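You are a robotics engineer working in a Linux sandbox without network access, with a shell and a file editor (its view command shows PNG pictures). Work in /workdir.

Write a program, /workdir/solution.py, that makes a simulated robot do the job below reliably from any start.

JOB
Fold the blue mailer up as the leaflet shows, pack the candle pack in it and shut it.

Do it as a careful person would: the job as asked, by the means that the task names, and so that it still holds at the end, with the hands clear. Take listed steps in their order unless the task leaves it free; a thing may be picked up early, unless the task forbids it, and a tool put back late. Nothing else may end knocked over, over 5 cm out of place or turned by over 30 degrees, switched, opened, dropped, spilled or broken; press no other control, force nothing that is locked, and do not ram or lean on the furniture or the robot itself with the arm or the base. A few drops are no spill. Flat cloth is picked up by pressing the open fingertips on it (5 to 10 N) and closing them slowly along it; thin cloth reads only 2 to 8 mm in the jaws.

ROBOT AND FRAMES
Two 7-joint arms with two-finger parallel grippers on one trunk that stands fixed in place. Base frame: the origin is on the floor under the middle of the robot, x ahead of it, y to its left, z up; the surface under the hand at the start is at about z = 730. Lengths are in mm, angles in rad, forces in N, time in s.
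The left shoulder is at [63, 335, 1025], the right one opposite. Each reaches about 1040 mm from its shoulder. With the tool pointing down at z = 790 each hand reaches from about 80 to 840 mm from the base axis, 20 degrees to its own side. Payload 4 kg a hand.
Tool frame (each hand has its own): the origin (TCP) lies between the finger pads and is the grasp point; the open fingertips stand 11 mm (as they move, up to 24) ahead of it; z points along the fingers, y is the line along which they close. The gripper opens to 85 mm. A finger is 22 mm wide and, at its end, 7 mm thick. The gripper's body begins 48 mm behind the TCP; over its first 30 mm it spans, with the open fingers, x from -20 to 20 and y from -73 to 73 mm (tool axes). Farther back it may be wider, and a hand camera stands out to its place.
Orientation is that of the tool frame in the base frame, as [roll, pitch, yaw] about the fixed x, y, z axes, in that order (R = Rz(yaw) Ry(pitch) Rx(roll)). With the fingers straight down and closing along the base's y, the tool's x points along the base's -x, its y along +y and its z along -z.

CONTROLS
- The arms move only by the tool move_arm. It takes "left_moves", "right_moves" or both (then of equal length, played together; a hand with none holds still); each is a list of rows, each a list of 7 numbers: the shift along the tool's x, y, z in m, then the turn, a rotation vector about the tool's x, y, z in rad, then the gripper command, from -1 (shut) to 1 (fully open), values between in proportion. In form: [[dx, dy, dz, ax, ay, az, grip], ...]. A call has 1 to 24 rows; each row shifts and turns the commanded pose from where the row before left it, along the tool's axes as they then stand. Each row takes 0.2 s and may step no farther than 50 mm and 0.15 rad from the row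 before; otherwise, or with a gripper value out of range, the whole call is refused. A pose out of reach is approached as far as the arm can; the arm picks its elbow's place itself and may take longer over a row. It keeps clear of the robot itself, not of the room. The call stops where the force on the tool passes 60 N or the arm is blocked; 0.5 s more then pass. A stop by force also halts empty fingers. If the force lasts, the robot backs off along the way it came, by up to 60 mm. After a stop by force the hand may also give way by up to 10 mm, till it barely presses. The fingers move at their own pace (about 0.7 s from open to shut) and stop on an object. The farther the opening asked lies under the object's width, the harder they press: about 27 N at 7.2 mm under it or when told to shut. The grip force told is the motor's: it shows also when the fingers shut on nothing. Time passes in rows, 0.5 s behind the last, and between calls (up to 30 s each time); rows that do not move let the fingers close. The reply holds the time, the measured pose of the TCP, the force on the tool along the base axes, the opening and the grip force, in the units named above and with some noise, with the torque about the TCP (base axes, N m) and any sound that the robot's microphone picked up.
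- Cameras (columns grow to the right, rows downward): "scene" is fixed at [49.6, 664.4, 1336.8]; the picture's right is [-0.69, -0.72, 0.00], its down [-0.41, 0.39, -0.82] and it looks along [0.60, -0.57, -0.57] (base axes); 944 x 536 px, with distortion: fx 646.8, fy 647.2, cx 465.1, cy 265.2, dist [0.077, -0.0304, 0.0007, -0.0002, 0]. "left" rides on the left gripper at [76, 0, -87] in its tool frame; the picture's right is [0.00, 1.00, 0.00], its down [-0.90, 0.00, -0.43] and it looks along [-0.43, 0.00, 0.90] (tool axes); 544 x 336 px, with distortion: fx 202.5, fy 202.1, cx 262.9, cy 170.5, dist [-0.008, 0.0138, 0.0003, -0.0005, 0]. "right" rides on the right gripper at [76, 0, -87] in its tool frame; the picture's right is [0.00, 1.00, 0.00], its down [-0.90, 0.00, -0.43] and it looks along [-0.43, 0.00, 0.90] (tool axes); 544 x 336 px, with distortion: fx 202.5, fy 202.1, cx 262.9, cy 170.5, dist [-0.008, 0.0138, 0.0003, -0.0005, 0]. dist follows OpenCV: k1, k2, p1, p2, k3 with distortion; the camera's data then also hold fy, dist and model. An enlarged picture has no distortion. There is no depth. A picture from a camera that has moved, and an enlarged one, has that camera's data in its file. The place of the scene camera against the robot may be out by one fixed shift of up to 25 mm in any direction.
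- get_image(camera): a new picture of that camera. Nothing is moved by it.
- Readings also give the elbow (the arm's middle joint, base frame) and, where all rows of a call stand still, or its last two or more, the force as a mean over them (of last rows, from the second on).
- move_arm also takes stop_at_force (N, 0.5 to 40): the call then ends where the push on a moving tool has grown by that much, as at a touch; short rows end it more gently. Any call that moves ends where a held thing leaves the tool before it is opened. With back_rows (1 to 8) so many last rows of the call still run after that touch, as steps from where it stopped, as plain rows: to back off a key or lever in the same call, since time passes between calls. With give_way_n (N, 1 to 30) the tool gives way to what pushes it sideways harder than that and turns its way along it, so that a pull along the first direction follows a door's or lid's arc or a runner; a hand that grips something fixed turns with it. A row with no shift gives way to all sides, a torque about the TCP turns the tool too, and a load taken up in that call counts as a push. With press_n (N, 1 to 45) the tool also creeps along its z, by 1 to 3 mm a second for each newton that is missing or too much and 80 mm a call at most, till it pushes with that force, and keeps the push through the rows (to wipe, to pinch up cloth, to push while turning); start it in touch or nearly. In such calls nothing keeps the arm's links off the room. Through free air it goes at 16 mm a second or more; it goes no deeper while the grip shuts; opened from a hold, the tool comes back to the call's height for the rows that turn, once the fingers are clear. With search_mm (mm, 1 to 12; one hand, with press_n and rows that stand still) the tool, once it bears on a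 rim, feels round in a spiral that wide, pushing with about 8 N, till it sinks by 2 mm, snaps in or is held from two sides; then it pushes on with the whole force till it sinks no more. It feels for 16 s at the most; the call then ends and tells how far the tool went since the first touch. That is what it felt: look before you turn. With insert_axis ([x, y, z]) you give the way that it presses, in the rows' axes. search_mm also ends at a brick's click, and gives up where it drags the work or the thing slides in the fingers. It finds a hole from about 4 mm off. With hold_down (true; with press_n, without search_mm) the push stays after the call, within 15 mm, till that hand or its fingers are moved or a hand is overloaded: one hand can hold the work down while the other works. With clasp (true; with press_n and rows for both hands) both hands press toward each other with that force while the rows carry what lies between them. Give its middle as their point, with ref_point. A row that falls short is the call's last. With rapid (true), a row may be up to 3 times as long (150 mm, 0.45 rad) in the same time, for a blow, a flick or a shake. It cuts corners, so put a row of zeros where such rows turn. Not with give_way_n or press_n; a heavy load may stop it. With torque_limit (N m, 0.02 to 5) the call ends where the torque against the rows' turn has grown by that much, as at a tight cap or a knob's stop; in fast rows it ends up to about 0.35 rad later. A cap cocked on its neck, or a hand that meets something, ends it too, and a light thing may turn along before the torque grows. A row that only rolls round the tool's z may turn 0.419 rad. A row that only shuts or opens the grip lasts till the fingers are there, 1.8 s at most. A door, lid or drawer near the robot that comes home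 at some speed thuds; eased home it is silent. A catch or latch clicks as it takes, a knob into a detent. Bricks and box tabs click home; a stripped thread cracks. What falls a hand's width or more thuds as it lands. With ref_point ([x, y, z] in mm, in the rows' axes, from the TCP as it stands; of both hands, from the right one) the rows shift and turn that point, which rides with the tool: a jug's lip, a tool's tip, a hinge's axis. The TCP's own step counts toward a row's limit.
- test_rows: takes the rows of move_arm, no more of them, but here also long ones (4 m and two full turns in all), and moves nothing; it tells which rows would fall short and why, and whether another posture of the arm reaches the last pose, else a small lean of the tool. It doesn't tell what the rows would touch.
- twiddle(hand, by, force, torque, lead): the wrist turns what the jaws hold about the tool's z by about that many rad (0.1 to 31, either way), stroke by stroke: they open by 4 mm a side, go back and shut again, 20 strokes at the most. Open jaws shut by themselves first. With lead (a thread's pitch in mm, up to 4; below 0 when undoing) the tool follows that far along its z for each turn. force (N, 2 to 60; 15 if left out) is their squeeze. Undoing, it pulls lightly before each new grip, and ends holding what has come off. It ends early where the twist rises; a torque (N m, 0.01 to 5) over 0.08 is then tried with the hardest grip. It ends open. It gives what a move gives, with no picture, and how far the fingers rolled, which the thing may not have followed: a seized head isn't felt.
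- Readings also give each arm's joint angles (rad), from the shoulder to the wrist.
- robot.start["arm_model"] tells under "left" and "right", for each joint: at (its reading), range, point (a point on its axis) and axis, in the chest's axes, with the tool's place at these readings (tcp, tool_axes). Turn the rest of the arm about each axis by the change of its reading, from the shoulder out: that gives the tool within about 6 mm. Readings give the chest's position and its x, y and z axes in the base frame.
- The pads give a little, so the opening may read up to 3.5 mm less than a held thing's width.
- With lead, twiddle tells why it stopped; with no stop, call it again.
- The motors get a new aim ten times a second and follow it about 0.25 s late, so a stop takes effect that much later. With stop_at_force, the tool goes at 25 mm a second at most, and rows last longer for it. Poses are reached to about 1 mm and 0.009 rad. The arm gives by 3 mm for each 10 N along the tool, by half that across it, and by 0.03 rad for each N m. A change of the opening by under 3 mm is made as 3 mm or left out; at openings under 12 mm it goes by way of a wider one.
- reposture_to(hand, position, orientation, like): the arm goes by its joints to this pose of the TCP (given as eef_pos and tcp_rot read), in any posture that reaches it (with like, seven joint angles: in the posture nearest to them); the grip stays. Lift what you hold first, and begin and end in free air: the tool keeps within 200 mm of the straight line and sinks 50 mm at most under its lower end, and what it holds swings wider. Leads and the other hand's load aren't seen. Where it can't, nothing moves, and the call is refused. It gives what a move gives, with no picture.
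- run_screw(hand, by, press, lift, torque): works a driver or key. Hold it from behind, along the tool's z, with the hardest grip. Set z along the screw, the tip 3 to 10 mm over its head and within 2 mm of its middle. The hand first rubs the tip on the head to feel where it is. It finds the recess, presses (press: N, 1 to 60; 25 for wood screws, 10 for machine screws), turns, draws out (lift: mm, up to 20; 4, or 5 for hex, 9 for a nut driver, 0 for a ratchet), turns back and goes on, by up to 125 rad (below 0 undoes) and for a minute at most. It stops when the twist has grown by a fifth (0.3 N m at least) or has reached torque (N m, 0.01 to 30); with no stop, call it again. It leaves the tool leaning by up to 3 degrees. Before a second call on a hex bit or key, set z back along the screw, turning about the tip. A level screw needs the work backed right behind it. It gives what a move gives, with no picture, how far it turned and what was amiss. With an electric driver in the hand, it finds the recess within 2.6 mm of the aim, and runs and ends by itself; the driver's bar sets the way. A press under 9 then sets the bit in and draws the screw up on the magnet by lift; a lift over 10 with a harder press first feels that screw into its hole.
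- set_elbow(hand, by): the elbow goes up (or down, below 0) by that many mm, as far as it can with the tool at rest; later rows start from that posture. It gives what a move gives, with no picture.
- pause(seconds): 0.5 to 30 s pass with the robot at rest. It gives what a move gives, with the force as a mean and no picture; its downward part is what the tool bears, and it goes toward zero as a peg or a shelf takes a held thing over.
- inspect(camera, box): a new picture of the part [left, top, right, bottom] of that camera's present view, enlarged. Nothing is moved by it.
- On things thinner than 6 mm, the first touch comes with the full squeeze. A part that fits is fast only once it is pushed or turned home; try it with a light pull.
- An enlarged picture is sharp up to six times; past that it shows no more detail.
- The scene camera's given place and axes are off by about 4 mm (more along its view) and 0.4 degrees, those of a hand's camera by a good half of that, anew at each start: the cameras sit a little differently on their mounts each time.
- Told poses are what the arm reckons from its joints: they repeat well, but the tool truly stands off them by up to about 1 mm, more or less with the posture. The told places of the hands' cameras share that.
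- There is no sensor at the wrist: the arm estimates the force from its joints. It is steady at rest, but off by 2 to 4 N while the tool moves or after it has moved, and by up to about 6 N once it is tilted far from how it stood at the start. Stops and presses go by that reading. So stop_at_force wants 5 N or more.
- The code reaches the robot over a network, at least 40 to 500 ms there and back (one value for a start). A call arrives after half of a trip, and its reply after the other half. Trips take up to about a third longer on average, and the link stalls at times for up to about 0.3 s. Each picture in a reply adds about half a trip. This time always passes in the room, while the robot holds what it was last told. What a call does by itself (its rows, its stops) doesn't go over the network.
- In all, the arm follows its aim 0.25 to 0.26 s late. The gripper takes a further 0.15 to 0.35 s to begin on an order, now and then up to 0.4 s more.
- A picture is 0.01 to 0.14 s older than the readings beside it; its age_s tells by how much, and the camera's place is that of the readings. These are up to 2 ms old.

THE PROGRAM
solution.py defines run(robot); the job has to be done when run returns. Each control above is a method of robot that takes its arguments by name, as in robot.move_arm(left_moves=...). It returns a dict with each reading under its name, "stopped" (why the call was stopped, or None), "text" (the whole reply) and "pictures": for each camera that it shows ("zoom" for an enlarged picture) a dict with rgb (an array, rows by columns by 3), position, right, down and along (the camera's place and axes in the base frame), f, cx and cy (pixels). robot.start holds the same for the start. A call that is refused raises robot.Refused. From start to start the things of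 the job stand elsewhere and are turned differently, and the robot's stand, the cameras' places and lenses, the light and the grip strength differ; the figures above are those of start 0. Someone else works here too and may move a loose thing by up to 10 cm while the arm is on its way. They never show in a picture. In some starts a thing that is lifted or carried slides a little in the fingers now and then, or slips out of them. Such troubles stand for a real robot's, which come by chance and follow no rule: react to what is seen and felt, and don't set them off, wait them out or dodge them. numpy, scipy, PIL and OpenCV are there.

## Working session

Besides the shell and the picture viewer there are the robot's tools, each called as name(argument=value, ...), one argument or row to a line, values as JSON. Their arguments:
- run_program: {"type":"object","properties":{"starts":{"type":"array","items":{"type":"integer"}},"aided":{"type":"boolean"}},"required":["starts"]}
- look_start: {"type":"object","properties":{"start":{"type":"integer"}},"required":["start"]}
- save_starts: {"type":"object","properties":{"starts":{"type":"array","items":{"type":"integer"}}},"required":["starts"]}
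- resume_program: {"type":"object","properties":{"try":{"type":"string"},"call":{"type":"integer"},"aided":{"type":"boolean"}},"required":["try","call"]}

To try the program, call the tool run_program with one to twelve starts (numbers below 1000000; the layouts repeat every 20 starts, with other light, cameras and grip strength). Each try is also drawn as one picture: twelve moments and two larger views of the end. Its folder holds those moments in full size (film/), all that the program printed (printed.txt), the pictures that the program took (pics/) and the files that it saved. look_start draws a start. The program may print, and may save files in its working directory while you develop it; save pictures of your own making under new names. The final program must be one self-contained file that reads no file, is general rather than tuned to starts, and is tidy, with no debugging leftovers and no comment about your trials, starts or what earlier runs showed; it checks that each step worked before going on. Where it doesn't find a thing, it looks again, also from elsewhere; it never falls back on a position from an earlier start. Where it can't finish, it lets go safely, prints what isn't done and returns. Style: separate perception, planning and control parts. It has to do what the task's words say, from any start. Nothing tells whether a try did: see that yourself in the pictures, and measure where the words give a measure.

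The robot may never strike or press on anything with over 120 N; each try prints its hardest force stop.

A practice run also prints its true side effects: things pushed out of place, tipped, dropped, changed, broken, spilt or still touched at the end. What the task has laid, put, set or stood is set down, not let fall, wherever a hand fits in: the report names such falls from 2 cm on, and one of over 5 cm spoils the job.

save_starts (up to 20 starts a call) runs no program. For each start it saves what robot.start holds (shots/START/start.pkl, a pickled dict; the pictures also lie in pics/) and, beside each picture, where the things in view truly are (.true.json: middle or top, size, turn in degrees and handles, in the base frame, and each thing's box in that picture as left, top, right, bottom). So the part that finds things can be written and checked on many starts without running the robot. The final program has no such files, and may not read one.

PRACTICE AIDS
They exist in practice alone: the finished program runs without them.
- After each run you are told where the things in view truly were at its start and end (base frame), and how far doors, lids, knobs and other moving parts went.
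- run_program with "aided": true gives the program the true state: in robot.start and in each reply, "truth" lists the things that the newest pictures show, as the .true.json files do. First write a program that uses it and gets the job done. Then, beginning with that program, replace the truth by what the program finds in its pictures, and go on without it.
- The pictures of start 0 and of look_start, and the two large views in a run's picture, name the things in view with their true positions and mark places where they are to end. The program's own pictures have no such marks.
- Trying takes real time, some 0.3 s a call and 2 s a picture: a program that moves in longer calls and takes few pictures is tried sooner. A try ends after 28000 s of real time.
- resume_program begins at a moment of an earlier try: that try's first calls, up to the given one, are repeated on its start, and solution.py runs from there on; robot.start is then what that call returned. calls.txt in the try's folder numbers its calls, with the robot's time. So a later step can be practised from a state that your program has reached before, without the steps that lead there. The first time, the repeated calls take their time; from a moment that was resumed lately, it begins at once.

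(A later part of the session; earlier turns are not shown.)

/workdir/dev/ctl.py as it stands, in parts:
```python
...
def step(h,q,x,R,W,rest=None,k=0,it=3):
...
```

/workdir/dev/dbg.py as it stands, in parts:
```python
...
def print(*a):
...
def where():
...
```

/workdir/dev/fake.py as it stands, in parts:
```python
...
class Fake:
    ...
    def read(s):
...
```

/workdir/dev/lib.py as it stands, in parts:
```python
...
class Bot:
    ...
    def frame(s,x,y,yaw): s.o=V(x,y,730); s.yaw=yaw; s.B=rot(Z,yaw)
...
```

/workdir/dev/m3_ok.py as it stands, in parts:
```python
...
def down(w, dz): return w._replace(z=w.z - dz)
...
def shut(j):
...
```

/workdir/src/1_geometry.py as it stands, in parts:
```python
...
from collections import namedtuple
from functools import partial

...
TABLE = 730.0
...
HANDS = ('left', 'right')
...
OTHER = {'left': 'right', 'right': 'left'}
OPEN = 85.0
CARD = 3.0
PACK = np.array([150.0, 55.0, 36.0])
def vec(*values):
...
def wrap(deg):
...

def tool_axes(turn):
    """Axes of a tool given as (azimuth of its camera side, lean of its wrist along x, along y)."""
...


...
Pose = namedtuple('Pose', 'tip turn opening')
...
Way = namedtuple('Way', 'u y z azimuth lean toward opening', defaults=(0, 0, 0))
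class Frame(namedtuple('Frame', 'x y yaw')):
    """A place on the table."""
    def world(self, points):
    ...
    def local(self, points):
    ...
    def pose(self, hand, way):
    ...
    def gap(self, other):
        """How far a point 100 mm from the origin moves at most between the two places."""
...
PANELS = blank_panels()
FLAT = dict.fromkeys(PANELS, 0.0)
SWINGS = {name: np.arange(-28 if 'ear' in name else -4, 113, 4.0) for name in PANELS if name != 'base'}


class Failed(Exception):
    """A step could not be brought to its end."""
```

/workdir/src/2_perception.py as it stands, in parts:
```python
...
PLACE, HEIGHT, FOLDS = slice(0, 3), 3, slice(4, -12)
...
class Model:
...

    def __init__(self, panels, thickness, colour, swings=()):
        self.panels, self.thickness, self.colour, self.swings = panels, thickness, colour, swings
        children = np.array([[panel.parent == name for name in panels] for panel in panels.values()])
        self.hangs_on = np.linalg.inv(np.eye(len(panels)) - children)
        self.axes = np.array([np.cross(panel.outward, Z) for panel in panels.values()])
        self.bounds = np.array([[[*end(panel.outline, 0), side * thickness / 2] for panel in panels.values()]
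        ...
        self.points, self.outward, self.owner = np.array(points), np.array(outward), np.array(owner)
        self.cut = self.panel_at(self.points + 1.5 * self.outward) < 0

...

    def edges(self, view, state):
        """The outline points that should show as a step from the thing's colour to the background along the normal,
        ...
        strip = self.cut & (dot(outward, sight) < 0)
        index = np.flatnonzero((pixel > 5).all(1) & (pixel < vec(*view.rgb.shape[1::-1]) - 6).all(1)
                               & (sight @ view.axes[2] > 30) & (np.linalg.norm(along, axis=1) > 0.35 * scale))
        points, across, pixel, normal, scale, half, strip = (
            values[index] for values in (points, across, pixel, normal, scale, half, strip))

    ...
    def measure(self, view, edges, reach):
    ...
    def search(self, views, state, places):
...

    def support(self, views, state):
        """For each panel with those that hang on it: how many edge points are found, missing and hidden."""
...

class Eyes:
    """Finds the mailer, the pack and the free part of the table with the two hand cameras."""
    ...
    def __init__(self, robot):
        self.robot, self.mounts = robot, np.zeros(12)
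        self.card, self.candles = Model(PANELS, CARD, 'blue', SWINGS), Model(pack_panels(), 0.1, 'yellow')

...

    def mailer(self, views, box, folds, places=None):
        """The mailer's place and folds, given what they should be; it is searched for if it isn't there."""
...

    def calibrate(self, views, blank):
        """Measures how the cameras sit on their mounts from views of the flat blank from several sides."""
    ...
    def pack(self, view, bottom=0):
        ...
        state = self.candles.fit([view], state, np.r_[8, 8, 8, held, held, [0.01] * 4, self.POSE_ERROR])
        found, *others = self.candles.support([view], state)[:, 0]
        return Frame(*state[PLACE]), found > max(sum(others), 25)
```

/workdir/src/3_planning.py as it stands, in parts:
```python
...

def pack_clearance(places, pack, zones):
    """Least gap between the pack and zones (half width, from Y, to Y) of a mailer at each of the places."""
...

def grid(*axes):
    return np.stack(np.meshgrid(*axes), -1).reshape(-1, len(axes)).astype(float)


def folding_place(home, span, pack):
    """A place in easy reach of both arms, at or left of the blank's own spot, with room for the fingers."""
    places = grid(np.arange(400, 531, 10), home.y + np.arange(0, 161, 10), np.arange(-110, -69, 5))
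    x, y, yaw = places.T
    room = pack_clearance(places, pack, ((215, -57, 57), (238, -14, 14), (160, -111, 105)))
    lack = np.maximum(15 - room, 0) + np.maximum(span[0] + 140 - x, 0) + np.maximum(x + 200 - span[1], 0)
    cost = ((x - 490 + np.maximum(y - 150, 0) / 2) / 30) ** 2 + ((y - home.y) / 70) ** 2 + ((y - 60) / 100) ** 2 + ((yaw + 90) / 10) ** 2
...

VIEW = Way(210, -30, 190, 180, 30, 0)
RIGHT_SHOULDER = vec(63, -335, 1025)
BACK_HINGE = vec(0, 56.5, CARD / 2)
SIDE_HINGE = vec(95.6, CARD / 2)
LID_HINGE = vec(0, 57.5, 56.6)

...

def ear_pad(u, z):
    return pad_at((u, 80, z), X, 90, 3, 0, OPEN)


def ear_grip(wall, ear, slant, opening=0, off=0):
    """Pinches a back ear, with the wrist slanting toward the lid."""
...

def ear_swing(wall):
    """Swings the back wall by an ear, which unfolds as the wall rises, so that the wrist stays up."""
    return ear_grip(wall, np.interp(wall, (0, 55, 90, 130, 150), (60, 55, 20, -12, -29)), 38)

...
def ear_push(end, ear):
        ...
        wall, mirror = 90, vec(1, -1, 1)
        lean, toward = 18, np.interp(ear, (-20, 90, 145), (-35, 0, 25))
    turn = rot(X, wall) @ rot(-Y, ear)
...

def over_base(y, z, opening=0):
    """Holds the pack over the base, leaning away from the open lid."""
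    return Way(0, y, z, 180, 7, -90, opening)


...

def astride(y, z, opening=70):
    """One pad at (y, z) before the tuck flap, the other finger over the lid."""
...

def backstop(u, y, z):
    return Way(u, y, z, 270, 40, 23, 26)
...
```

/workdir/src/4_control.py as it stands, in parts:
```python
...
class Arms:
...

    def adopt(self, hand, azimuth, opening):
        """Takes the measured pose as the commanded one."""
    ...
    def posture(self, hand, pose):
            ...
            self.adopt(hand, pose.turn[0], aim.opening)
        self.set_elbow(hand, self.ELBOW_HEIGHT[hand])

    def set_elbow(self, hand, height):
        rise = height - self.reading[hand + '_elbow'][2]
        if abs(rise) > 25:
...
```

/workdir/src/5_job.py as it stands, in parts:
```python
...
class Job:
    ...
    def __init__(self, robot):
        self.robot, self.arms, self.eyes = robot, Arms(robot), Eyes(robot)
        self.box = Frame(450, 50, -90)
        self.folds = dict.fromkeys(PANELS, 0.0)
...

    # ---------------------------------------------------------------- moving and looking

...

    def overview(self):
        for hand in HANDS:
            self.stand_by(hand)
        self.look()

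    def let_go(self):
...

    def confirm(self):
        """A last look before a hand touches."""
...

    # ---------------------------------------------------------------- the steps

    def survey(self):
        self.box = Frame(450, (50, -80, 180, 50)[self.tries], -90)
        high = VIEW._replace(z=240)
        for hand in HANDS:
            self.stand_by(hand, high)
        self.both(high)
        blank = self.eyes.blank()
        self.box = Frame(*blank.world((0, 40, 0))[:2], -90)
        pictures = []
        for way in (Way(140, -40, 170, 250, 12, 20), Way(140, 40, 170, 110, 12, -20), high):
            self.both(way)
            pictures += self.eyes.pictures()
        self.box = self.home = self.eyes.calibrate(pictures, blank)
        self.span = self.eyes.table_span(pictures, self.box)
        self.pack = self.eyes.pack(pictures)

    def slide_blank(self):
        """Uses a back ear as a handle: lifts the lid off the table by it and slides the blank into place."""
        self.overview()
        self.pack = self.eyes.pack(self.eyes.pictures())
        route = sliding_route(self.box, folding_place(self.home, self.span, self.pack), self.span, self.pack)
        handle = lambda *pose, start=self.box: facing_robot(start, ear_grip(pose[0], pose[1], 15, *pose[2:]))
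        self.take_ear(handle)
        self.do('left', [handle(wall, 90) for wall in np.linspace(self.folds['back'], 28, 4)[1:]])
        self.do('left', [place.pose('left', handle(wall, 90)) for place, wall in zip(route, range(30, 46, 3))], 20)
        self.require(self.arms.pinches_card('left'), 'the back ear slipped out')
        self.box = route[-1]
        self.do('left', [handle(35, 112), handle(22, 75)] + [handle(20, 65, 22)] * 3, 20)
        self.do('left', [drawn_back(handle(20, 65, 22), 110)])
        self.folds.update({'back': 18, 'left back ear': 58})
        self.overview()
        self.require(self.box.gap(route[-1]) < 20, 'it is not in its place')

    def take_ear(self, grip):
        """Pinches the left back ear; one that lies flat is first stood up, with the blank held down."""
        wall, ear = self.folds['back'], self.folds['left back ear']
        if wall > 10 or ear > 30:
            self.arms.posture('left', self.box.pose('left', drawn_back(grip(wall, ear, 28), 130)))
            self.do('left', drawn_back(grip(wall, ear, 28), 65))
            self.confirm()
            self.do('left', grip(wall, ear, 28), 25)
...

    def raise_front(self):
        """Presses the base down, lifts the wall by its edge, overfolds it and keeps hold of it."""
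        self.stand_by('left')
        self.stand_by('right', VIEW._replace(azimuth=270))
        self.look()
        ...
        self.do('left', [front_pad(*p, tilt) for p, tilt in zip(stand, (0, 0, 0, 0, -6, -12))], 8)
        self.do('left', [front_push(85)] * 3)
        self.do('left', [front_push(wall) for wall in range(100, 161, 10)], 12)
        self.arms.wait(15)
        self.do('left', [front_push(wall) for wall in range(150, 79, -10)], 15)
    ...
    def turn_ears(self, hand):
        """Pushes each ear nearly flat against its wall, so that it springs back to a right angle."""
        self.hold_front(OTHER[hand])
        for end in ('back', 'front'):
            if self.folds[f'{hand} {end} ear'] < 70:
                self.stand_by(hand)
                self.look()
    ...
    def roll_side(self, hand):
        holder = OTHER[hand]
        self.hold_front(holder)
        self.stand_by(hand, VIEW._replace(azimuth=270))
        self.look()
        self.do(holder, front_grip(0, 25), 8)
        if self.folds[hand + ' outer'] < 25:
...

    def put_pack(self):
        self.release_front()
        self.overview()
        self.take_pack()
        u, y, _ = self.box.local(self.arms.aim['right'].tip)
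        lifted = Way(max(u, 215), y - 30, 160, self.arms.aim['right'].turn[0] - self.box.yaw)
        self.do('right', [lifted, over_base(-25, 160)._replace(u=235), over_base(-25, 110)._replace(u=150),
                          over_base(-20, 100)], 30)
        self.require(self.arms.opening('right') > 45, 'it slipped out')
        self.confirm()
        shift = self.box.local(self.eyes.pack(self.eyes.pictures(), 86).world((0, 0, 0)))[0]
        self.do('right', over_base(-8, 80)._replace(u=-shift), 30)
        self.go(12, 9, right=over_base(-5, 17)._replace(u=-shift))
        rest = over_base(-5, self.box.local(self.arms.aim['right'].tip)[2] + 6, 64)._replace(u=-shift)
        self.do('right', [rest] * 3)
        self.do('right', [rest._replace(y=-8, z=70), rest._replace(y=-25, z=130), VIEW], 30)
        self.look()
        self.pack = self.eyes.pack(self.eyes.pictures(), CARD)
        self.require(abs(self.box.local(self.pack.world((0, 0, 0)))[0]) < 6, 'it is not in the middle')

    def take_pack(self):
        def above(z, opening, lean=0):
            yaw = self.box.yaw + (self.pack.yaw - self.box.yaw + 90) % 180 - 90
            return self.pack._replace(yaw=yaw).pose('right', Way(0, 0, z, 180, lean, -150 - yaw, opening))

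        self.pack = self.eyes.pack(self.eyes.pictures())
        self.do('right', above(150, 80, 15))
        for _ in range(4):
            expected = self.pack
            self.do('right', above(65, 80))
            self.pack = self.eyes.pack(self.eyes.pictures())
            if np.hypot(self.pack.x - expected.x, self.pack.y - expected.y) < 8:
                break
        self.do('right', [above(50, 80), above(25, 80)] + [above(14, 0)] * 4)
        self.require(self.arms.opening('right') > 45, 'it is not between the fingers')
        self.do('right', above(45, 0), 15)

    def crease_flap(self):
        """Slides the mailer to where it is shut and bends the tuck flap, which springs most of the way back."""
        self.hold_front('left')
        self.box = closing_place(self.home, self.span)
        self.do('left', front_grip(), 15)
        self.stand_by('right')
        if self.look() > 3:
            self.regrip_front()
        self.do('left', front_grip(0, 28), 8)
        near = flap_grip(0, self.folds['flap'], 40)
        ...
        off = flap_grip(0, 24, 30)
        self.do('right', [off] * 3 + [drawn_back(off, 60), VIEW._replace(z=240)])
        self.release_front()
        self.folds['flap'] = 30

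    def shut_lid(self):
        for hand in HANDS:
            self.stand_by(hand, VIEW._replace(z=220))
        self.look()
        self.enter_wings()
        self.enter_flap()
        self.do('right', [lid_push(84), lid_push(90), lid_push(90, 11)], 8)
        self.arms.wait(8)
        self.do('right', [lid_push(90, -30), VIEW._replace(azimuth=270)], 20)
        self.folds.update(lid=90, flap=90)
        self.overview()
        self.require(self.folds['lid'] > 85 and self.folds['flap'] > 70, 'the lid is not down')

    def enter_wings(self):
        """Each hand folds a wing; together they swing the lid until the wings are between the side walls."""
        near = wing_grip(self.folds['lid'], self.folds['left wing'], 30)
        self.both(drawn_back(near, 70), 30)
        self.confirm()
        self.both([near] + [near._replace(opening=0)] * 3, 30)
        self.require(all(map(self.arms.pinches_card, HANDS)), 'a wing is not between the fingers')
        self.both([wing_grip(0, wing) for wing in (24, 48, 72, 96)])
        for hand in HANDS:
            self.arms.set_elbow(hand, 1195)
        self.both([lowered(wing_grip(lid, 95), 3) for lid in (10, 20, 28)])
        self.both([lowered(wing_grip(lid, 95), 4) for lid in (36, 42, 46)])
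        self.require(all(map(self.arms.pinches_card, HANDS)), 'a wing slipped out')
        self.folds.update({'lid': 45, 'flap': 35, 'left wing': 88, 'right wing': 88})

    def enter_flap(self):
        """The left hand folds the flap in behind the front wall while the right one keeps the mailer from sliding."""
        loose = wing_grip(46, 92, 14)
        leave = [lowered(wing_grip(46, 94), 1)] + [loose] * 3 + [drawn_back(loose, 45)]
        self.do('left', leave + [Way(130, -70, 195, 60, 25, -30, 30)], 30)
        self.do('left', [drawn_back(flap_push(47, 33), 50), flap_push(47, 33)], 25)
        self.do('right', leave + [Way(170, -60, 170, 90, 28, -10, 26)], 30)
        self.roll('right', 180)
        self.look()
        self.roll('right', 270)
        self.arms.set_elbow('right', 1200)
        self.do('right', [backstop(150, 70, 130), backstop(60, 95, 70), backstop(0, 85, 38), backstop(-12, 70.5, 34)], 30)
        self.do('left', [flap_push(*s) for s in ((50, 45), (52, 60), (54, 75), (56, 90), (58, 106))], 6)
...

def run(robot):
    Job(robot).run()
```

```bash
cd /workdir && python3 - <<'E'
def edit(f,*pairs):
    s=open(f).read()
    for a,b in pairs:
        if isinstance(a,tuple): i=s.index(a[0]);j=s.index(a[1],i);s=s[:i]+b+s[j:]
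        else: assert s.count(a)==1,(a,s.count(a));s=s.replace(a,b)
    open(f,'w').write(s)
edit('src/1_geometry.py',("SWINGS = {name: np.arange(-28 if 'ear' in name else -4, 113, 4.0) for name in PANELS if name != 'base'}\n",""))
edit('src/2_perception.py',
("colour, swings=()):","colour):"),(", self.swings = panels, thickness, colour, swings"," = panels, thickness, colour"),
("""        self.hangs_on = np.linalg.inv(np.eye(len(panels)) - children)
""","""        hangs_on = np.linalg.inv(np.eye(len(panels)) - children) > 0.5
"""),
("""        self.cut = self""","""        self.limb = dict(zip(panels, hangs_on[self.owner].T))
        self.cut = self"""),
("def edges(self, view, state):","def edges(self, view, state, limb='base'):"),
("""        index = np.flatnonzero((pixel > 5).all(1) & (pixel < vec(*view.rgb.shape[1::-1]) - 6).all(1)
                               & (sight @ view.axes[2] > 30) & (np.linalg.norm(along, axis=1) > 0.35 * scale))
""","""        in_view = (pixel > 5).all(1) & (pixel < vec(*view.rgb.shape[1::-1]) - 6).all(1) & (sight @ view.axes[2] > 30)
        index = np.flatnonzero(self.limb[limb] & in_view & (np.linalg.norm(along, axis=1) > 0.35 * scale))
"""),
(("    def support(","class Eyes"),'''    def support(self, views, state, limb='base'):
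        """How many edge points of a panel and of those that hang on it are found, missing and hidden."""
        counts = np.zeros(3)
        for view in views:
            edges = self.edges(view, state, limb)
            if len(edges.index):
                miss, clear = self.measure(view, edges, 2)
                counts += np.bincount(np.where(np.abs(miss) < 1.6, 0, np.where(clear, 1, 2)), minlength=3)
        return counts

    def agreement(self, views, state):
        found, missing, _ = self.support(views, state)
        return found / (found + missing + 10)

    def refold(self, views, state, name):
        """The state with one fold at another angle, if the pictures bear that out clearly better."""
        angles = np.arange(-30 if 'ear' in name else -3, 112, 3)
        states = np.tile(state, (1 + len(angles), 1))
        states[1:, FOLDS][:, list(self.panels).index(name)] = angles
        scores = np.array([self.support(views, state, name) for state in states]) @ (1, -0.5, 0)
        scores[0] += 5
        return states[np.argmax(scores)]


'''),
("'blue', SWINGS)","'blue')"),
(("    def mailer(","    def calibrate("),'''    def mailer(self, views, box, folds, doubtful=()):
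        """The mailer's place and folds, given what they should be; doubtful folds are tried at every angle.
        It is searched for if it isn't there, and all over the table if no place is given."""
        def fit(state):
            loose = np.where(np.abs(state[FOLDS]) < 2, 1, 5)
            return self.card.fit(views, state, np.r_[5, 5, 3, 0.3, 0.3, loose[1:], self.POSE_ERROR])

        def settle(state):
            state = fit(state)
            for name in doubtful:
                state = self.card.refold(views, state, name)
            return fit(state) if doubtful else state

        if box:
            places = np.array(box) + grid(*[np.arange(-120, 121, 24)] * 2, np.arange(-45, 46, 15))
        else:
            places = grid(np.arange(280, 641, 30), np.arange(-240, 361, 30), np.arange(-180, 180, 20))
        agreement = partial(self.card.agreement, views)
        expected = self.card.state(box or places[0], CARD / 2, folds, self.mounts)
        state = settle(expected)
        if agreement(state) < 0.7:
            state = max(state, settle(self.card.search(views, expected, places)), key=agreement)
        if agreement(state) < 0.55:
            raise Failed('the mailer is not in sight')
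        return Frame(*state[:2], wrap(state[2])), dict(zip(PANELS, state[FOLDS] * (np.abs(state[FOLDS]) > 2)))

'''),
("self.candles.support([view], state)[:, 0]","self.candles.support([view], state)"))

edit('src/3_planning.py',
('''def folding_place(home, span, pack):
    """A place in easy reach of both arms, at or left of the blank's own spot, with room for the fingers."""''',
'''def folding_place(home, span, pack, depth):
    """A place in easy reach of both arms, at or left of the blank's own spot, with room for the fingers and
    with `depth` left free before the leaflet."""'''),
("np.maximum(x + 200 - span[1], 0)","np.maximum(x + depth - span[1], 0)"),
("    room = pack_clearance(places, pack, ((215, -57, 57), (238, -14, 14), (160, -111, 105)))\n","    room = pack_clearance(places, pack, FOLDING_ZONES)\n"),
("def pack_clearance(","FOLDING_ZONES = (215, -57, 57), (238, -14, 14), (160, -111, 105)\n\n\ndef pack_clearance("),
(("def grid(","def folding_place"),""),
("VIEW = Way(210, -30, 190, 180, 30, 0)\n","""VIEW = Way(210, -30, 190, 180, 30, 0)
HIGH_VIEW = VIEW._replace(z=240)
SIDE_VIEW = VIEW._replace(azimuth=270)
PACK_VIEW = VIEW._replace(u=100, y=0)
"""),
("np.interp(ear, (-20, 90, 145), (-35, 0, 25))","np.interp(ear, (-20, 90, 145), (-22, 0, 25))"),
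("def astride(y, z, opening=70):","def astride(y, z, opening=66):"),
('''def ear_pad(u, z):
    return pad_at((u, 80, z), X, 90, 3, 0, OPEN)
''','''def ear_pad(box, u, z):
    return facing_robot(box, pad_at((u, 80, z), X, 90, 3, 0, OPEN))
'''),
('''def ear_swing(wall):''','''def ear_handle(box, wall, ear, opening=0, off=0):
    return facing_robot(box, ear_grip(wall, ear, opening, off, 15))


def ear_swing(wall):'''),
("def ear_grip(wall, ear, slant, opening=0, off=0):","def ear_grip(wall, ear, opening=0, off=0, slant=38):"),
("(60, 55, 20, -12, -29)), 38)","(60, 55, 20, -12, -29)))"),
('''def over_base(y, z, opening=0):
    """Holds the pack over the base, leaning away from the open lid."""
    return Way(0, y, z, 180, 7, -90, opening)
''','''def over_pack(box, pack, z, opening=0, lean=0):
    """The right hand across the pack, turned as little as may be from how it will set it into the mailer."""
    yaw = box.yaw + (pack.yaw - box.yaw + 90) % 180 - 90
    return pack._replace(yaw=yaw).pose('right', Way(0, 0, z, 180, lean, -150 - yaw, opening))


def over_base(u, y, z, opening=0):
    """The hand over the base, leaning away from the open lid."""
    return Way(u, y, z, 180, 7, -90, opening)
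'''),
('''def backstop(''','''def flap_is_in(folds):
    _, y, z = flap_point(folds['lid'], folds['flap'], 0, 49.8)
    return y > -62 and z < 52


def backstop('''))
edit('src/1_geometry.py',("def tool_axes(",'''def grid(*axes):
    return np.stack(np.meshgrid(*axes), -1).reshape(-1, len(axes)).astype(float)


def tool_axes('''))

edit('src/4_control.py',
('''    def adopt(self''','''    def grips_pack(self, hand):
        return self.aim[hand].opening == 0 and abs(self.opening(hand) - PACK[1]) < 8

    def adopt(self'''),
('''    def set_elbow(self, hand, height):
        rise = height - self''','''    def set_elbow(self, hand, height=None):
        rise = (height or self.ELBOW_HEIGHT[hand]) - self'''),
("        self.set_elbow(hand, self.ELBOW_HEIGHT[hand])\n","        self.set_elbow(hand)\n"))

edit('src/5_job.py',
(("        self.box = Frame(450, 50, -90)","    # ---------------------------------------------------------------- moving"),'''        self.box, self.folds = Frame(450, 50, -90), dict(FLAT)
        self.home = self.span = self.pack = self.holder = None
        self.worked, self.tries = (), 0

    def steps(self):
        """Each step with what it is for and the folds that it works on."""
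        return [('find the mailer and the candle pack', self.survey, ()),
                ('slide the blank into reach', self.slide_blank, ('back', 'left back ear')),
                ('raise the back wall', self.raise_back, ('back', 'left back ear', 'right back ear')),
                ('raise the front wall', self.raise_front, ('front',)),
                *((f'turn in the {hand} ears', partial(self.turn_ears, hand), (f'{hand} back ear', f'{hand} front ear'))
                  for hand in ('right', 'left')),
                *((f'roll in the {hand} side', partial(self.roll_side, hand), (f'{hand} outer', f'{hand} inner'))
                  for hand in ('left', 'right')),
                ('put the candle pack in', self.put_pack, ()),
                ('fold the tuck flap', self.crease_flap, ('flap',)),
                ('fold the wings and shut the lid', self.shut_lid, ('lid', 'flap', 'left wing', 'right wing'))]

    def run(self, first=0):
        steps = self.steps()[first:]
        for index, (name, step, self.worked) in enumerate(steps):
            for self.tries in range(self.TRIES):
                try:
                    if self.tries and self.home:
                        self.find_mailer()
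                    step()
                    break
                except (Failed, self.robot.Refused) as trouble:
                    print(f'Could not {name}: {trouble}')
                    self.let_go()
            else:
                print('Not done:', '; '.join(name for name, *_ in steps[index:]))
                return
        print('The mailer is folded, packed and shut.')

'''),
(("    def overview(self)","    def confirm(self)"),'''    def overview(self, way=VIEW):
        for hand in HANDS:
            self.stand_by(hand, way)

    def let_go(self):
        """Takes the load off the hands, opens them, draws them back and lifts them clear."""
        self.holder = None
        for hand in HANDS:
            self.arms.adopt(hand, self.arms.aim[hand].turn[0], self.arms.aim[hand].opening)
            aim, clear = self.arms.aim[hand], self.square().pose(hand, HIGH_VIEW)
            loose = aim._replace(opening=min(max(aim.opening, self.arms.opening(hand) + 16), OPEN))
            back = loose._replace(tip=loose.tip - 60 * tool_axes(loose.turn)[:, 2])
            clear = Pose(clear.tip, vec(aim.turn[0], *clear.turn[1:]), loose.opening)
            high = clear._replace(tip=vec(*back.tip[:2], clear.tip[2]))
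            for path in ([aim] + [loose] * 4 + [back], [high], [clear]) if aim.tip[2] < TABLE + 185 else ([clear],):
                try:
                    self.do(hand, path, 30)
                    self.arms.set_elbow(hand)
                except (Failed, self.robot.Refused) as trouble:
                    print(f'The {hand} hand was held up while leaving: {trouble}')

    def look(self, doubtful=()):
        """Measures the mailer's place and folds; returns how far it is from where it was expected."""
        expected = self.box
        self.box, self.folds = self.eyes.mailer(self.eyes.views(), self.box, self.folds, doubtful)
        return self.box.gap(expected)

    def find_mailer(self):
        """Looks for the mailer from high up, and from other places if it isn't seen."""
        for shift in (0, -130, 130):
            for hand in HANDS:
                self.arms.posture(hand, Frame(self.box.x, self.box.y + shift, -90).pose(hand, HIGH_VIEW))
            with suppress(Failed):
                self.box, self.folds = self.eyes.mailer(self.eyes.views(), self.home and self.box, self.folds, self.worked)
                return
        raise Failed('the mailer is not in sight')

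    def see_pack(self, bottom=0):
        """Looks at the pack with the right hand's camera; tells whether it was seen clearly."""
        pack, clear = self.eyes.pack(*self.eyes.views(['right']), bottom)
        self.pack = pack or self.pack
        return clear

    def find_pack(self):
        """Looks for the pack over the best guess at its place, then to either side of that."""
        for shift in (0, 0, 120, -120):
            self.arms.posture('right', Frame(self.pack.x, self.pack.y + shift, -90).pose('right', PACK_VIEW))
            if self.see_pack():
                return
        raise Failed('the candle pack is not in sight')

    def pack_place(self):
        """The pack's X and Y in the mailer's frame."""
        return self.box.local(self.pack.world((0, 0, 0)))[:2]

'''),
('''    # ---------------------------------------------------------------- the steps''','''    def carry(self, route):
        """Slides the mailer along by its front wall, which the left hand holds."""
        self.do('left', [place.pose('left', front_grip()) for place in route], 15)
        self.box = route[-1]
        self.stand_by('right')
        if self.look() > 3:
            self.regrip_front()

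    def make_room(self):
        """Moves the mailer where it has come too near to the robot or the pack."""
        self.find_pack()
        goal = folding_place(self.home, self.span, self.pack, 150)
        if goal.x > self.box.x + 20 or pack_clearance(np.array(self.box), self.pack, FOLDING_ZONES) < 6:
            self.carry(sliding_route(self.box, goal, self.span, self.pack))

    # ---------------------------------------------------------------- the steps'''),
(("    def survey(self)","    def raise_front"),'''    def survey(self):
        self.find_mailer()
        middle, views = Frame(*self.box.world((0, 40, 0))[:2], -90), []
        for way in (Way(140, -40, 170, 250, 12, 20), Way(140, 40, 170, 110, 12, -20), HIGH_VIEW):
            self.go(**{hand: middle.pose(hand, way) for hand in HANDS})
            views += self.eyes.views()
        self.eyes.calibrate(views, self.box)
        self.span = self.eyes.table_span(views, self.box)
        self.pack = self.eyes.pack(views[-1])[0] or middle._replace(y=middle.y - 280)
        self.home = self.box

    def slide_blank(self):
        """Uses a back ear as a handle: lifts the lid off the table by it and slides the blank into place."""
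        self.find_pack()
        self.overview()
        self.look()
        route = sliding_route(self.box, folding_place(self.home, self.span, self.pack, 200), self.span, self.pack)
        handle = partial(ear_handle, self.box)
        self.take_ear(handle)
        self.do('left', [handle(wall, 90) for wall in np.linspace(self.folds['back'], 28, 4)[1:]])
        self.do('left', [place.pose('left', handle(wall, 90)) for place, wall in zip(route, range(30, 46, 3))], 20)
        self.box = route[-1]
        self.folds.update({'back': 18, 'left back ear': 58})
        self.require(self.arms.pinches_card('left'), 'the back ear slipped out')
        self.do('left', [handle(35, 112), handle(22, 75)] + [handle(20, 65, 22)] * 3, 20)
        self.do('left', [drawn_back(handle(20, 65, 22), 110)])
        self.overview()
        self.require(self.look(self.worked) < 25, 'it is not in its place')

    def take_ear(self, grip):
        """Pinches the left back ear; one that lies flat is first stood up, with the blank held down."""
        wall, ear = self.folds['back'], self.folds['left back ear']
        if wall > 10 or ear > 30:
            self.arms.posture('left', self.box.pose('left', drawn_back(grip(wall, ear, 28), 130)))
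            self.do('left', drawn_back(grip(wall, ear, 28), 65))
            self.confirm()
            self.do('left', grip(wall, ear, 28), 25)
            return self.pinch('left', grip(wall, ear), 'the back ear')
        hold, pad = blank_hold(self.box), partial(ear_pad, self.box)
        press, crack, stand = edge_lift(92.4, 53.1, 4.5 + 0.7 * self.tries)
        self.arms.posture('left', self.box.pose('left', pad(155, 150)))
        self.go(left=pad(155, 60), right=hold._replace(z=50))
        self.confirm()
        self.do('right', hold, 15)
        self.confirm()
        self.do('left', [pad(*p) for p in press], 20)
        self.do('left', [pad(*p) for p in crack], 8)
        self.do('left', [pad(*p) for p in stand], 8)
        self.do('left', grip(0, 90, OPEN, 40), 15)
        self.pinch('left', grip(0, 90), 'the back ear')
        self.do('right', [drawn_back(hold, 40), self.square().pose('right', VIEW)])

    def raise_back(self):
        """Overfolds the wall by its ear and waits for the crease to set, so that it springs back to upright."""
        self.take_ear(ear_grip)
        self.do('left', [ear_swing(wall) for wall in np.linspace(self.folds['back'], 56, 5)[1:]])
        self.arms.set_elbow('left', 1075 + 0.8 * self.box.y)
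        self.do('left', [ear_swing(wall) for wall in range(64, 137, 8)])
        self.do('left', [ear_swing(wall) for wall in (143, 150, 152)])
        self.folds.update({'back': 86, 'left back ear': 5, 'right back ear': -12})
        self.require(self.arms.pinches_card('left'), 'the back ear slipped out')
        self.arms.wait(30)
        self.do('left', [ear_grip(*s) for s in ((143, -22), (130, -12), (115, 0), (100, 8), (92, 10))])
        self.do('left', [ear_grip(92, 10, 30)] * 3)
        self.do('left', [drawn_back(ear_grip(92, 10, 30), 70), VIEW])
        self.look(self.worked)
        self.require(self.folds['back'] > 74, 'it does not stay up')

'''),
("""        self.do('left', [front_push(85)] * 3)
        self.do('left', [front_push(wall) for wall in range(100, 161, 10)], 12)
""","""        self.do('left', [front_push(118)] * 4)
        self.do('left', [front_push(wall) for wall in range(130, 161, 10)], 12)
"""),
("""        self.hold_front(OTHER[hand])
        for end""","""        self.hold_front(OTHER[hand])
        if hand == 'right':
            self.make_room()
        for end"""),
("""        self.look()
        self.require(min(self.folds[f'{hand} {end} ear'] for end in ('back', 'front')) >= 70, 'an ear stands out')""",
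"""        self.look(self.worked)
        self.require(min(self.folds[ear] for ear in self.worked) >= 70, 'an ear stands out')"""),
("""        self.hold_front(holder)
        self.stand_by""","""        self.hold_front(holder)
        if hand == 'right':
            self.make_room()
        self.stand_by"""),
(("    def put_pack(self)","    def crease_flap"),'''    def put_pack(self):
        self.release_front()
        self.stand_by('left')
        self.find_pack()
        if (np.abs(self.pack_place()) < (30, 25)).all():
            self.retake_pack()
        else:
            self.bring_pack()
        self.confirm()
        self.require(self.see_pack(86) and self.arms.grips_pack('right'), 'it slipped out')
        u = self.box.local(self.arms.aim['right'].tip)[0] - self.pack_place()[0]
        self.do('right', over_base(u, -8, 80), 30)
        self.go(12, 9, right=over_base(u, -5, 17))
        height = self.box.local(self.arms.aim['right'].tip)[2] + 6
        self.do('right', [over_base(u, -5, height, 64)] * 3)
        self.do('right', [over_base(u, -8, 70, 64), over_base(0, -25, 130, 64)], 30)
        self.look()
        self.require(self.see_pack(CARD) and abs(self.pack_place()[0]) < 6, 'it is not in the middle')
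        self.do('right', VIEW)

    def bring_pack(self):
        """Takes the pack from the table and carries it round the open lid to over the base."""
        self.do('right', over_pack(self.box, self.pack, 150, 80, 15))
        for _ in range(4):
            expected = self.pack
            self.do('right', over_pack(self.box, self.pack, 65, 80))
            self.require(self.see_pack(), 'it is no longer under the hand')
            if np.hypot(self.pack.x - expected.x, self.pack.y - expected.y) < 8:
                break
        at = partial(over_pack, self.box, self.pack)
        self.do('right', [at(50, 80), at(25, 80)] + [at(14)] * 4)
        self.require(self.arms.grips_pack('right'), 'it is not between the fingers')
        self.do('right', at(45), 15)
        u, y = self.pack_place()
        lifted = Way(max(u, 215), y - 30, 160, self.arms.aim['right'].turn[0] - self.box.yaw)
        self.do('right', [lifted, over_base(235, -25, 160), over_base(150, -25, 110), over_base(0, -20, 100)], 30)

    def retake_pack(self):
        """Lifts the pack out of the mailer again."""
        self.do('right', [over_base(100, -25, 150, 70), over_base(0, -25, 130, 70)])
        self.require(self.see_pack(CARD), 'it is not seen in the mailer')
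        u, y = self.pack_place()
        self.do('right', [over_base(u, y - 3, 70, 70), over_base(u, y, 25, 70)] + [over_base(u, y, 17)] * 4, 30)
        self.require(self.arms.grips_pack('right'), 'it is not between the fingers')
        self.do('right', [over_base(u, -8, 80), over_base(0, -20, 100)], 20)

'''),
("""        self.box = closing_place(self.home, self.span)
        self.do('left', front_grip(), 15)
        self.stand_by('right')
        if self.look() > 3:
            self.regrip_front()
""","""        self.carry([closing_place(self.home, self.span)])
"""),
("VIEW._replace(z=240)])\n        self.release_front()\n        self.folds['flap'] = 30\n","HIGH_VIEW])\n        self.release_front()\n        self.folds['flap'] = 28\n"),
(("    def shut_lid(self)","def run(robot)"),'''    def shut_lid(self):
        self.overview(VIEW._replace(z=220))
        self.look()
        if self.folds['lid'] < 50:
            self.enter_wings()
        elif not flap_is_in(self.folds):
            self.meet_flap()
        if not flap_is_in(self.folds):
            self.enter_flap()
        else:
            self.stand_by('right', SIDE_VIEW)
            self.do('right', lid_push(self.folds['lid'], -30), 30)
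        self.do('right', [lid_push(84), lid_push(90), lid_push(90, 11)], 8)
        self.arms.wait(8)
        self.do('right', [lid_push(90, -30), SIDE_VIEW], 20)
        self.folds.update(lid=90, flap=90)
        self.look(('lid', 'flap'))
        self.require(self.folds['lid'] > 85 and flap_is_in(self.folds), 'the lid is not down')

    def enter_wings(self):
        """Each hand folds a wing; together they swing the lid until the wings are between the side walls."""
        lid, wing = self.folds['lid'], np.mean([self.folds[hand + ' wing'] for hand in HANDS])
        near = wing_grip(lid, wing, 30)
        self.both(drawn_back(near, 70), 30)
        self.confirm()
        self.both([near] + [near._replace(opening=0)] * 3, 30)
        self.require(all(map(self.arms.pinches_card, HANDS)), 'a wing is not between the fingers')
        self.both([wing_grip(*s) for s in np.linspace((lid, wing), (0, 96), 5)[1:]])
        for hand in HANDS:
            self.arms.set_elbow(hand, 1195)
        self.both([lowered(wing_grip(lid, 95), 3) for lid in (10, 20, 28)])
        self.both([lowered(wing_grip(lid, 95), 4) for lid in (36, 42, 46)])
        self.folds.update({'lid': 47, 'flap': 33, 'left wing': 88, 'right wing': 88})
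        self.require(all(map(self.arms.pinches_card, HANDS)), 'a wing slipped out')
        loose = wing_grip(46, 92, 14)
        leave = [lowered(wing_grip(46, 94), 1)] + [loose] * 3 + [drawn_back(loose, 45)]
        self.do('left', leave, 30)
        self.meet_flap()
        self.do('right', leave + [Way(170, -60, 170, 90, 28, -10, 26)], 30)
        self.roll('right', 180)

    def meet_flap(self):
        """Sets the left hand on the flap, where it keeps the lid from springing open."""
        touch = flap_push(self.folds['lid'], self.folds['flap'])
        self.do('left', Way(130, -70, 195, 60, 25, -30, 30), 30)
        self.do('left', [drawn_back(touch, 50), touch], 25)

    def enter_flap(self):
        """The left hand folds the flap in behind the front wall while the right one keeps the mailer from sliding."""
        folding = np.linspace((self.folds['lid'] + 2, self.folds['flap']), (56, 113), 6)[1:]
        self.look()
        self.roll('right', 270)
        self.arms.set_elbow('right', 1200)
        self.do('right', [backstop(150, 70, 130), backstop(60, 95, 70), backstop(0, 85, 38), backstop(-12, 70.5, 34)], 30)
        self.do('left', [flap_push(*s) for s in folding], 6)
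        self.do('left', [astride(-43, 74), astride(-44, 68), astride(-45.5, 62)], 4)
        self.do('right', [backstop(-12, 85, 38), backstop(60, 95, 80), lid_push(66, -30), lid_push(68)], 30)
        self.do('right', lid_push(77), 8)
        self.folds.update(lid=70, flap=100)
        self.require(self.arms.force('right')[2] < 12, 'the flap is caught on the front wall')
        self.do('left', [astride(-58, 66, 80)] * 2 + [astride(-58, 130, 80), VIEW._replace(azimuth=0, lean=10)], 30)


'''))
s=open('src/5_job.py').read().replace("VIEW._replace(azimuth=270)","SIDE_VIEW");open('src/5_job.py','w').write(s)
edit('src/1_geometry.py',("from functools import partial","from contextlib import suppress\nfrom functools import partial"))
E
cat dev/kinrun.py
```

```text
"""runs the job on the kinematic fake for the 20 layouts"""
import sys,types,glob,inspect; sys.path.insert(0,'/workdir/dev')
from fake import *
import fake
np.set_printoptions(precision=0,suppress=True,linewidth=170)
L=pickle.load(open('/workdir/dev/layouts.pkl','rb'))
def load():
    g={};src=''.join(open(f).read() for f in sorted(glob.glob('/workdir/src/*.py')));open('/tmp/all.py','w').write(src);exec(compile(src,'/tmp/all.py','exec'),g);return g
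def set_elbow(s,hand,by):
    q=s.q[hand];x,R,J,P=fkj(hand,q);goal=P[3][2]+by/1000
    for i in range(150):
        _,_,J,P=fkj(hand,q);n=np.linalg.svd(J)[2][-1];d=(fkj(hand,q+1e-3*n)[3][3][2]-P[3][2])*1e3;e=goal-P[3][2]
        if abs(e)<.002 or abs(d)<.02: break
        q=step(hand,q+n*np.clip(e/d,-.08,.08),x,R,np.ones(7),it=2)
    s.q[hand]=q;s.t+=2;s.post=getattr(s,'post',[])+[np.r_[np.degrees(q[:6]),np.degrees(q[6])-s.az,by]];return s.read()
Fake.set_elbow=set_elbow
_rp=Fake.reposture_to
def reposture_to(s,**k):
    s.az=np.degrees(k['like'][6])+60;return _rp(s,**k)
Fake.reposture_to=reposture_to
_mv=Fake.move_arm
def move_arm(s,**k):
    fr=([f for f in inspect.stack(0) if f.filename=="/tmp/all.py" and f.function not in('move','go','do','both','roll','pinch','bear','run','posture','stand_by','overview')] or inspect.stack(0))[0]
    s.tag=f'{fr.function}:{fr.lineno}';r=_mv(s,**k);r['text']='click';return r
Fake.move_arm=move_arm
def make(g,n):
    F=g['Frame'];m,p,leg=L[n]
    class Eyes:
        def __init__(s,r): pass
        def blank(s): return F(*m)
        def pictures(s): return []
        def calibrate(s,*a): return F(*m)
        def table_span(s,*a): return leg[0]-212,leg[0]+242
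        def pack(s,pics,z=0): return F(*p) if z==0 else j.box
        def mailer(s,box,folds,*a): return box,folds
    g['Eyes']=Eyes;f=Fake(n);f.leg=leg;j=g['Job'](f);j.require=lambda *a:None;j.arms.bear=lambda *a:None
    return f,j
def faults(f):
    out={}
    for tag,h,T,gap in f.rec:
        sg=1 if h=='left' else -1;m=np.abs(T).max(0)
        for k,v in (('q6-',5-T[:,5].min()),('q6+',m[5]-110),('q5',m[4]-140),('q7',m[6]-165),('q4+',m[3]-140),('q4-',22-T[:,3].min()),('q2',m[1]-112),('elz',870-T[:,9].min()),('elhi',T[:,9].max()-(1290 if h=='left' else 1500)),('leg',35-T[:,14].min()),('leaf',25-T[:,15].min()),('elzR',(980-T[:,9].min())*(h=='right')),('ely',40-(sg*T[:,8]).min()),('miss',m[10]-1),('gap',100-gap)):
            if v>0: out[tag,h[0],k]=max(out.get((tag,h[0],k),0),v)
    return out
if __name__=='__main__':
    import collections
    g=load();A=collections.defaultdict(list)
    for n in map(int,sys.argv[1:]) if sys.argv[1:] else range(20):
        f,j=make(g,n);j.run();print(n,'t=%.0f'%f.t,'calls',len(f.rec),end=' ')
        for k,v in faults(f).items(): A[k].append(f'{n}:{v:.0f}')
    for k,v in sorted(A.items(),key=lambda t:int(t[0][0].split(':')[1])): print(*k,' '.join(v))
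```

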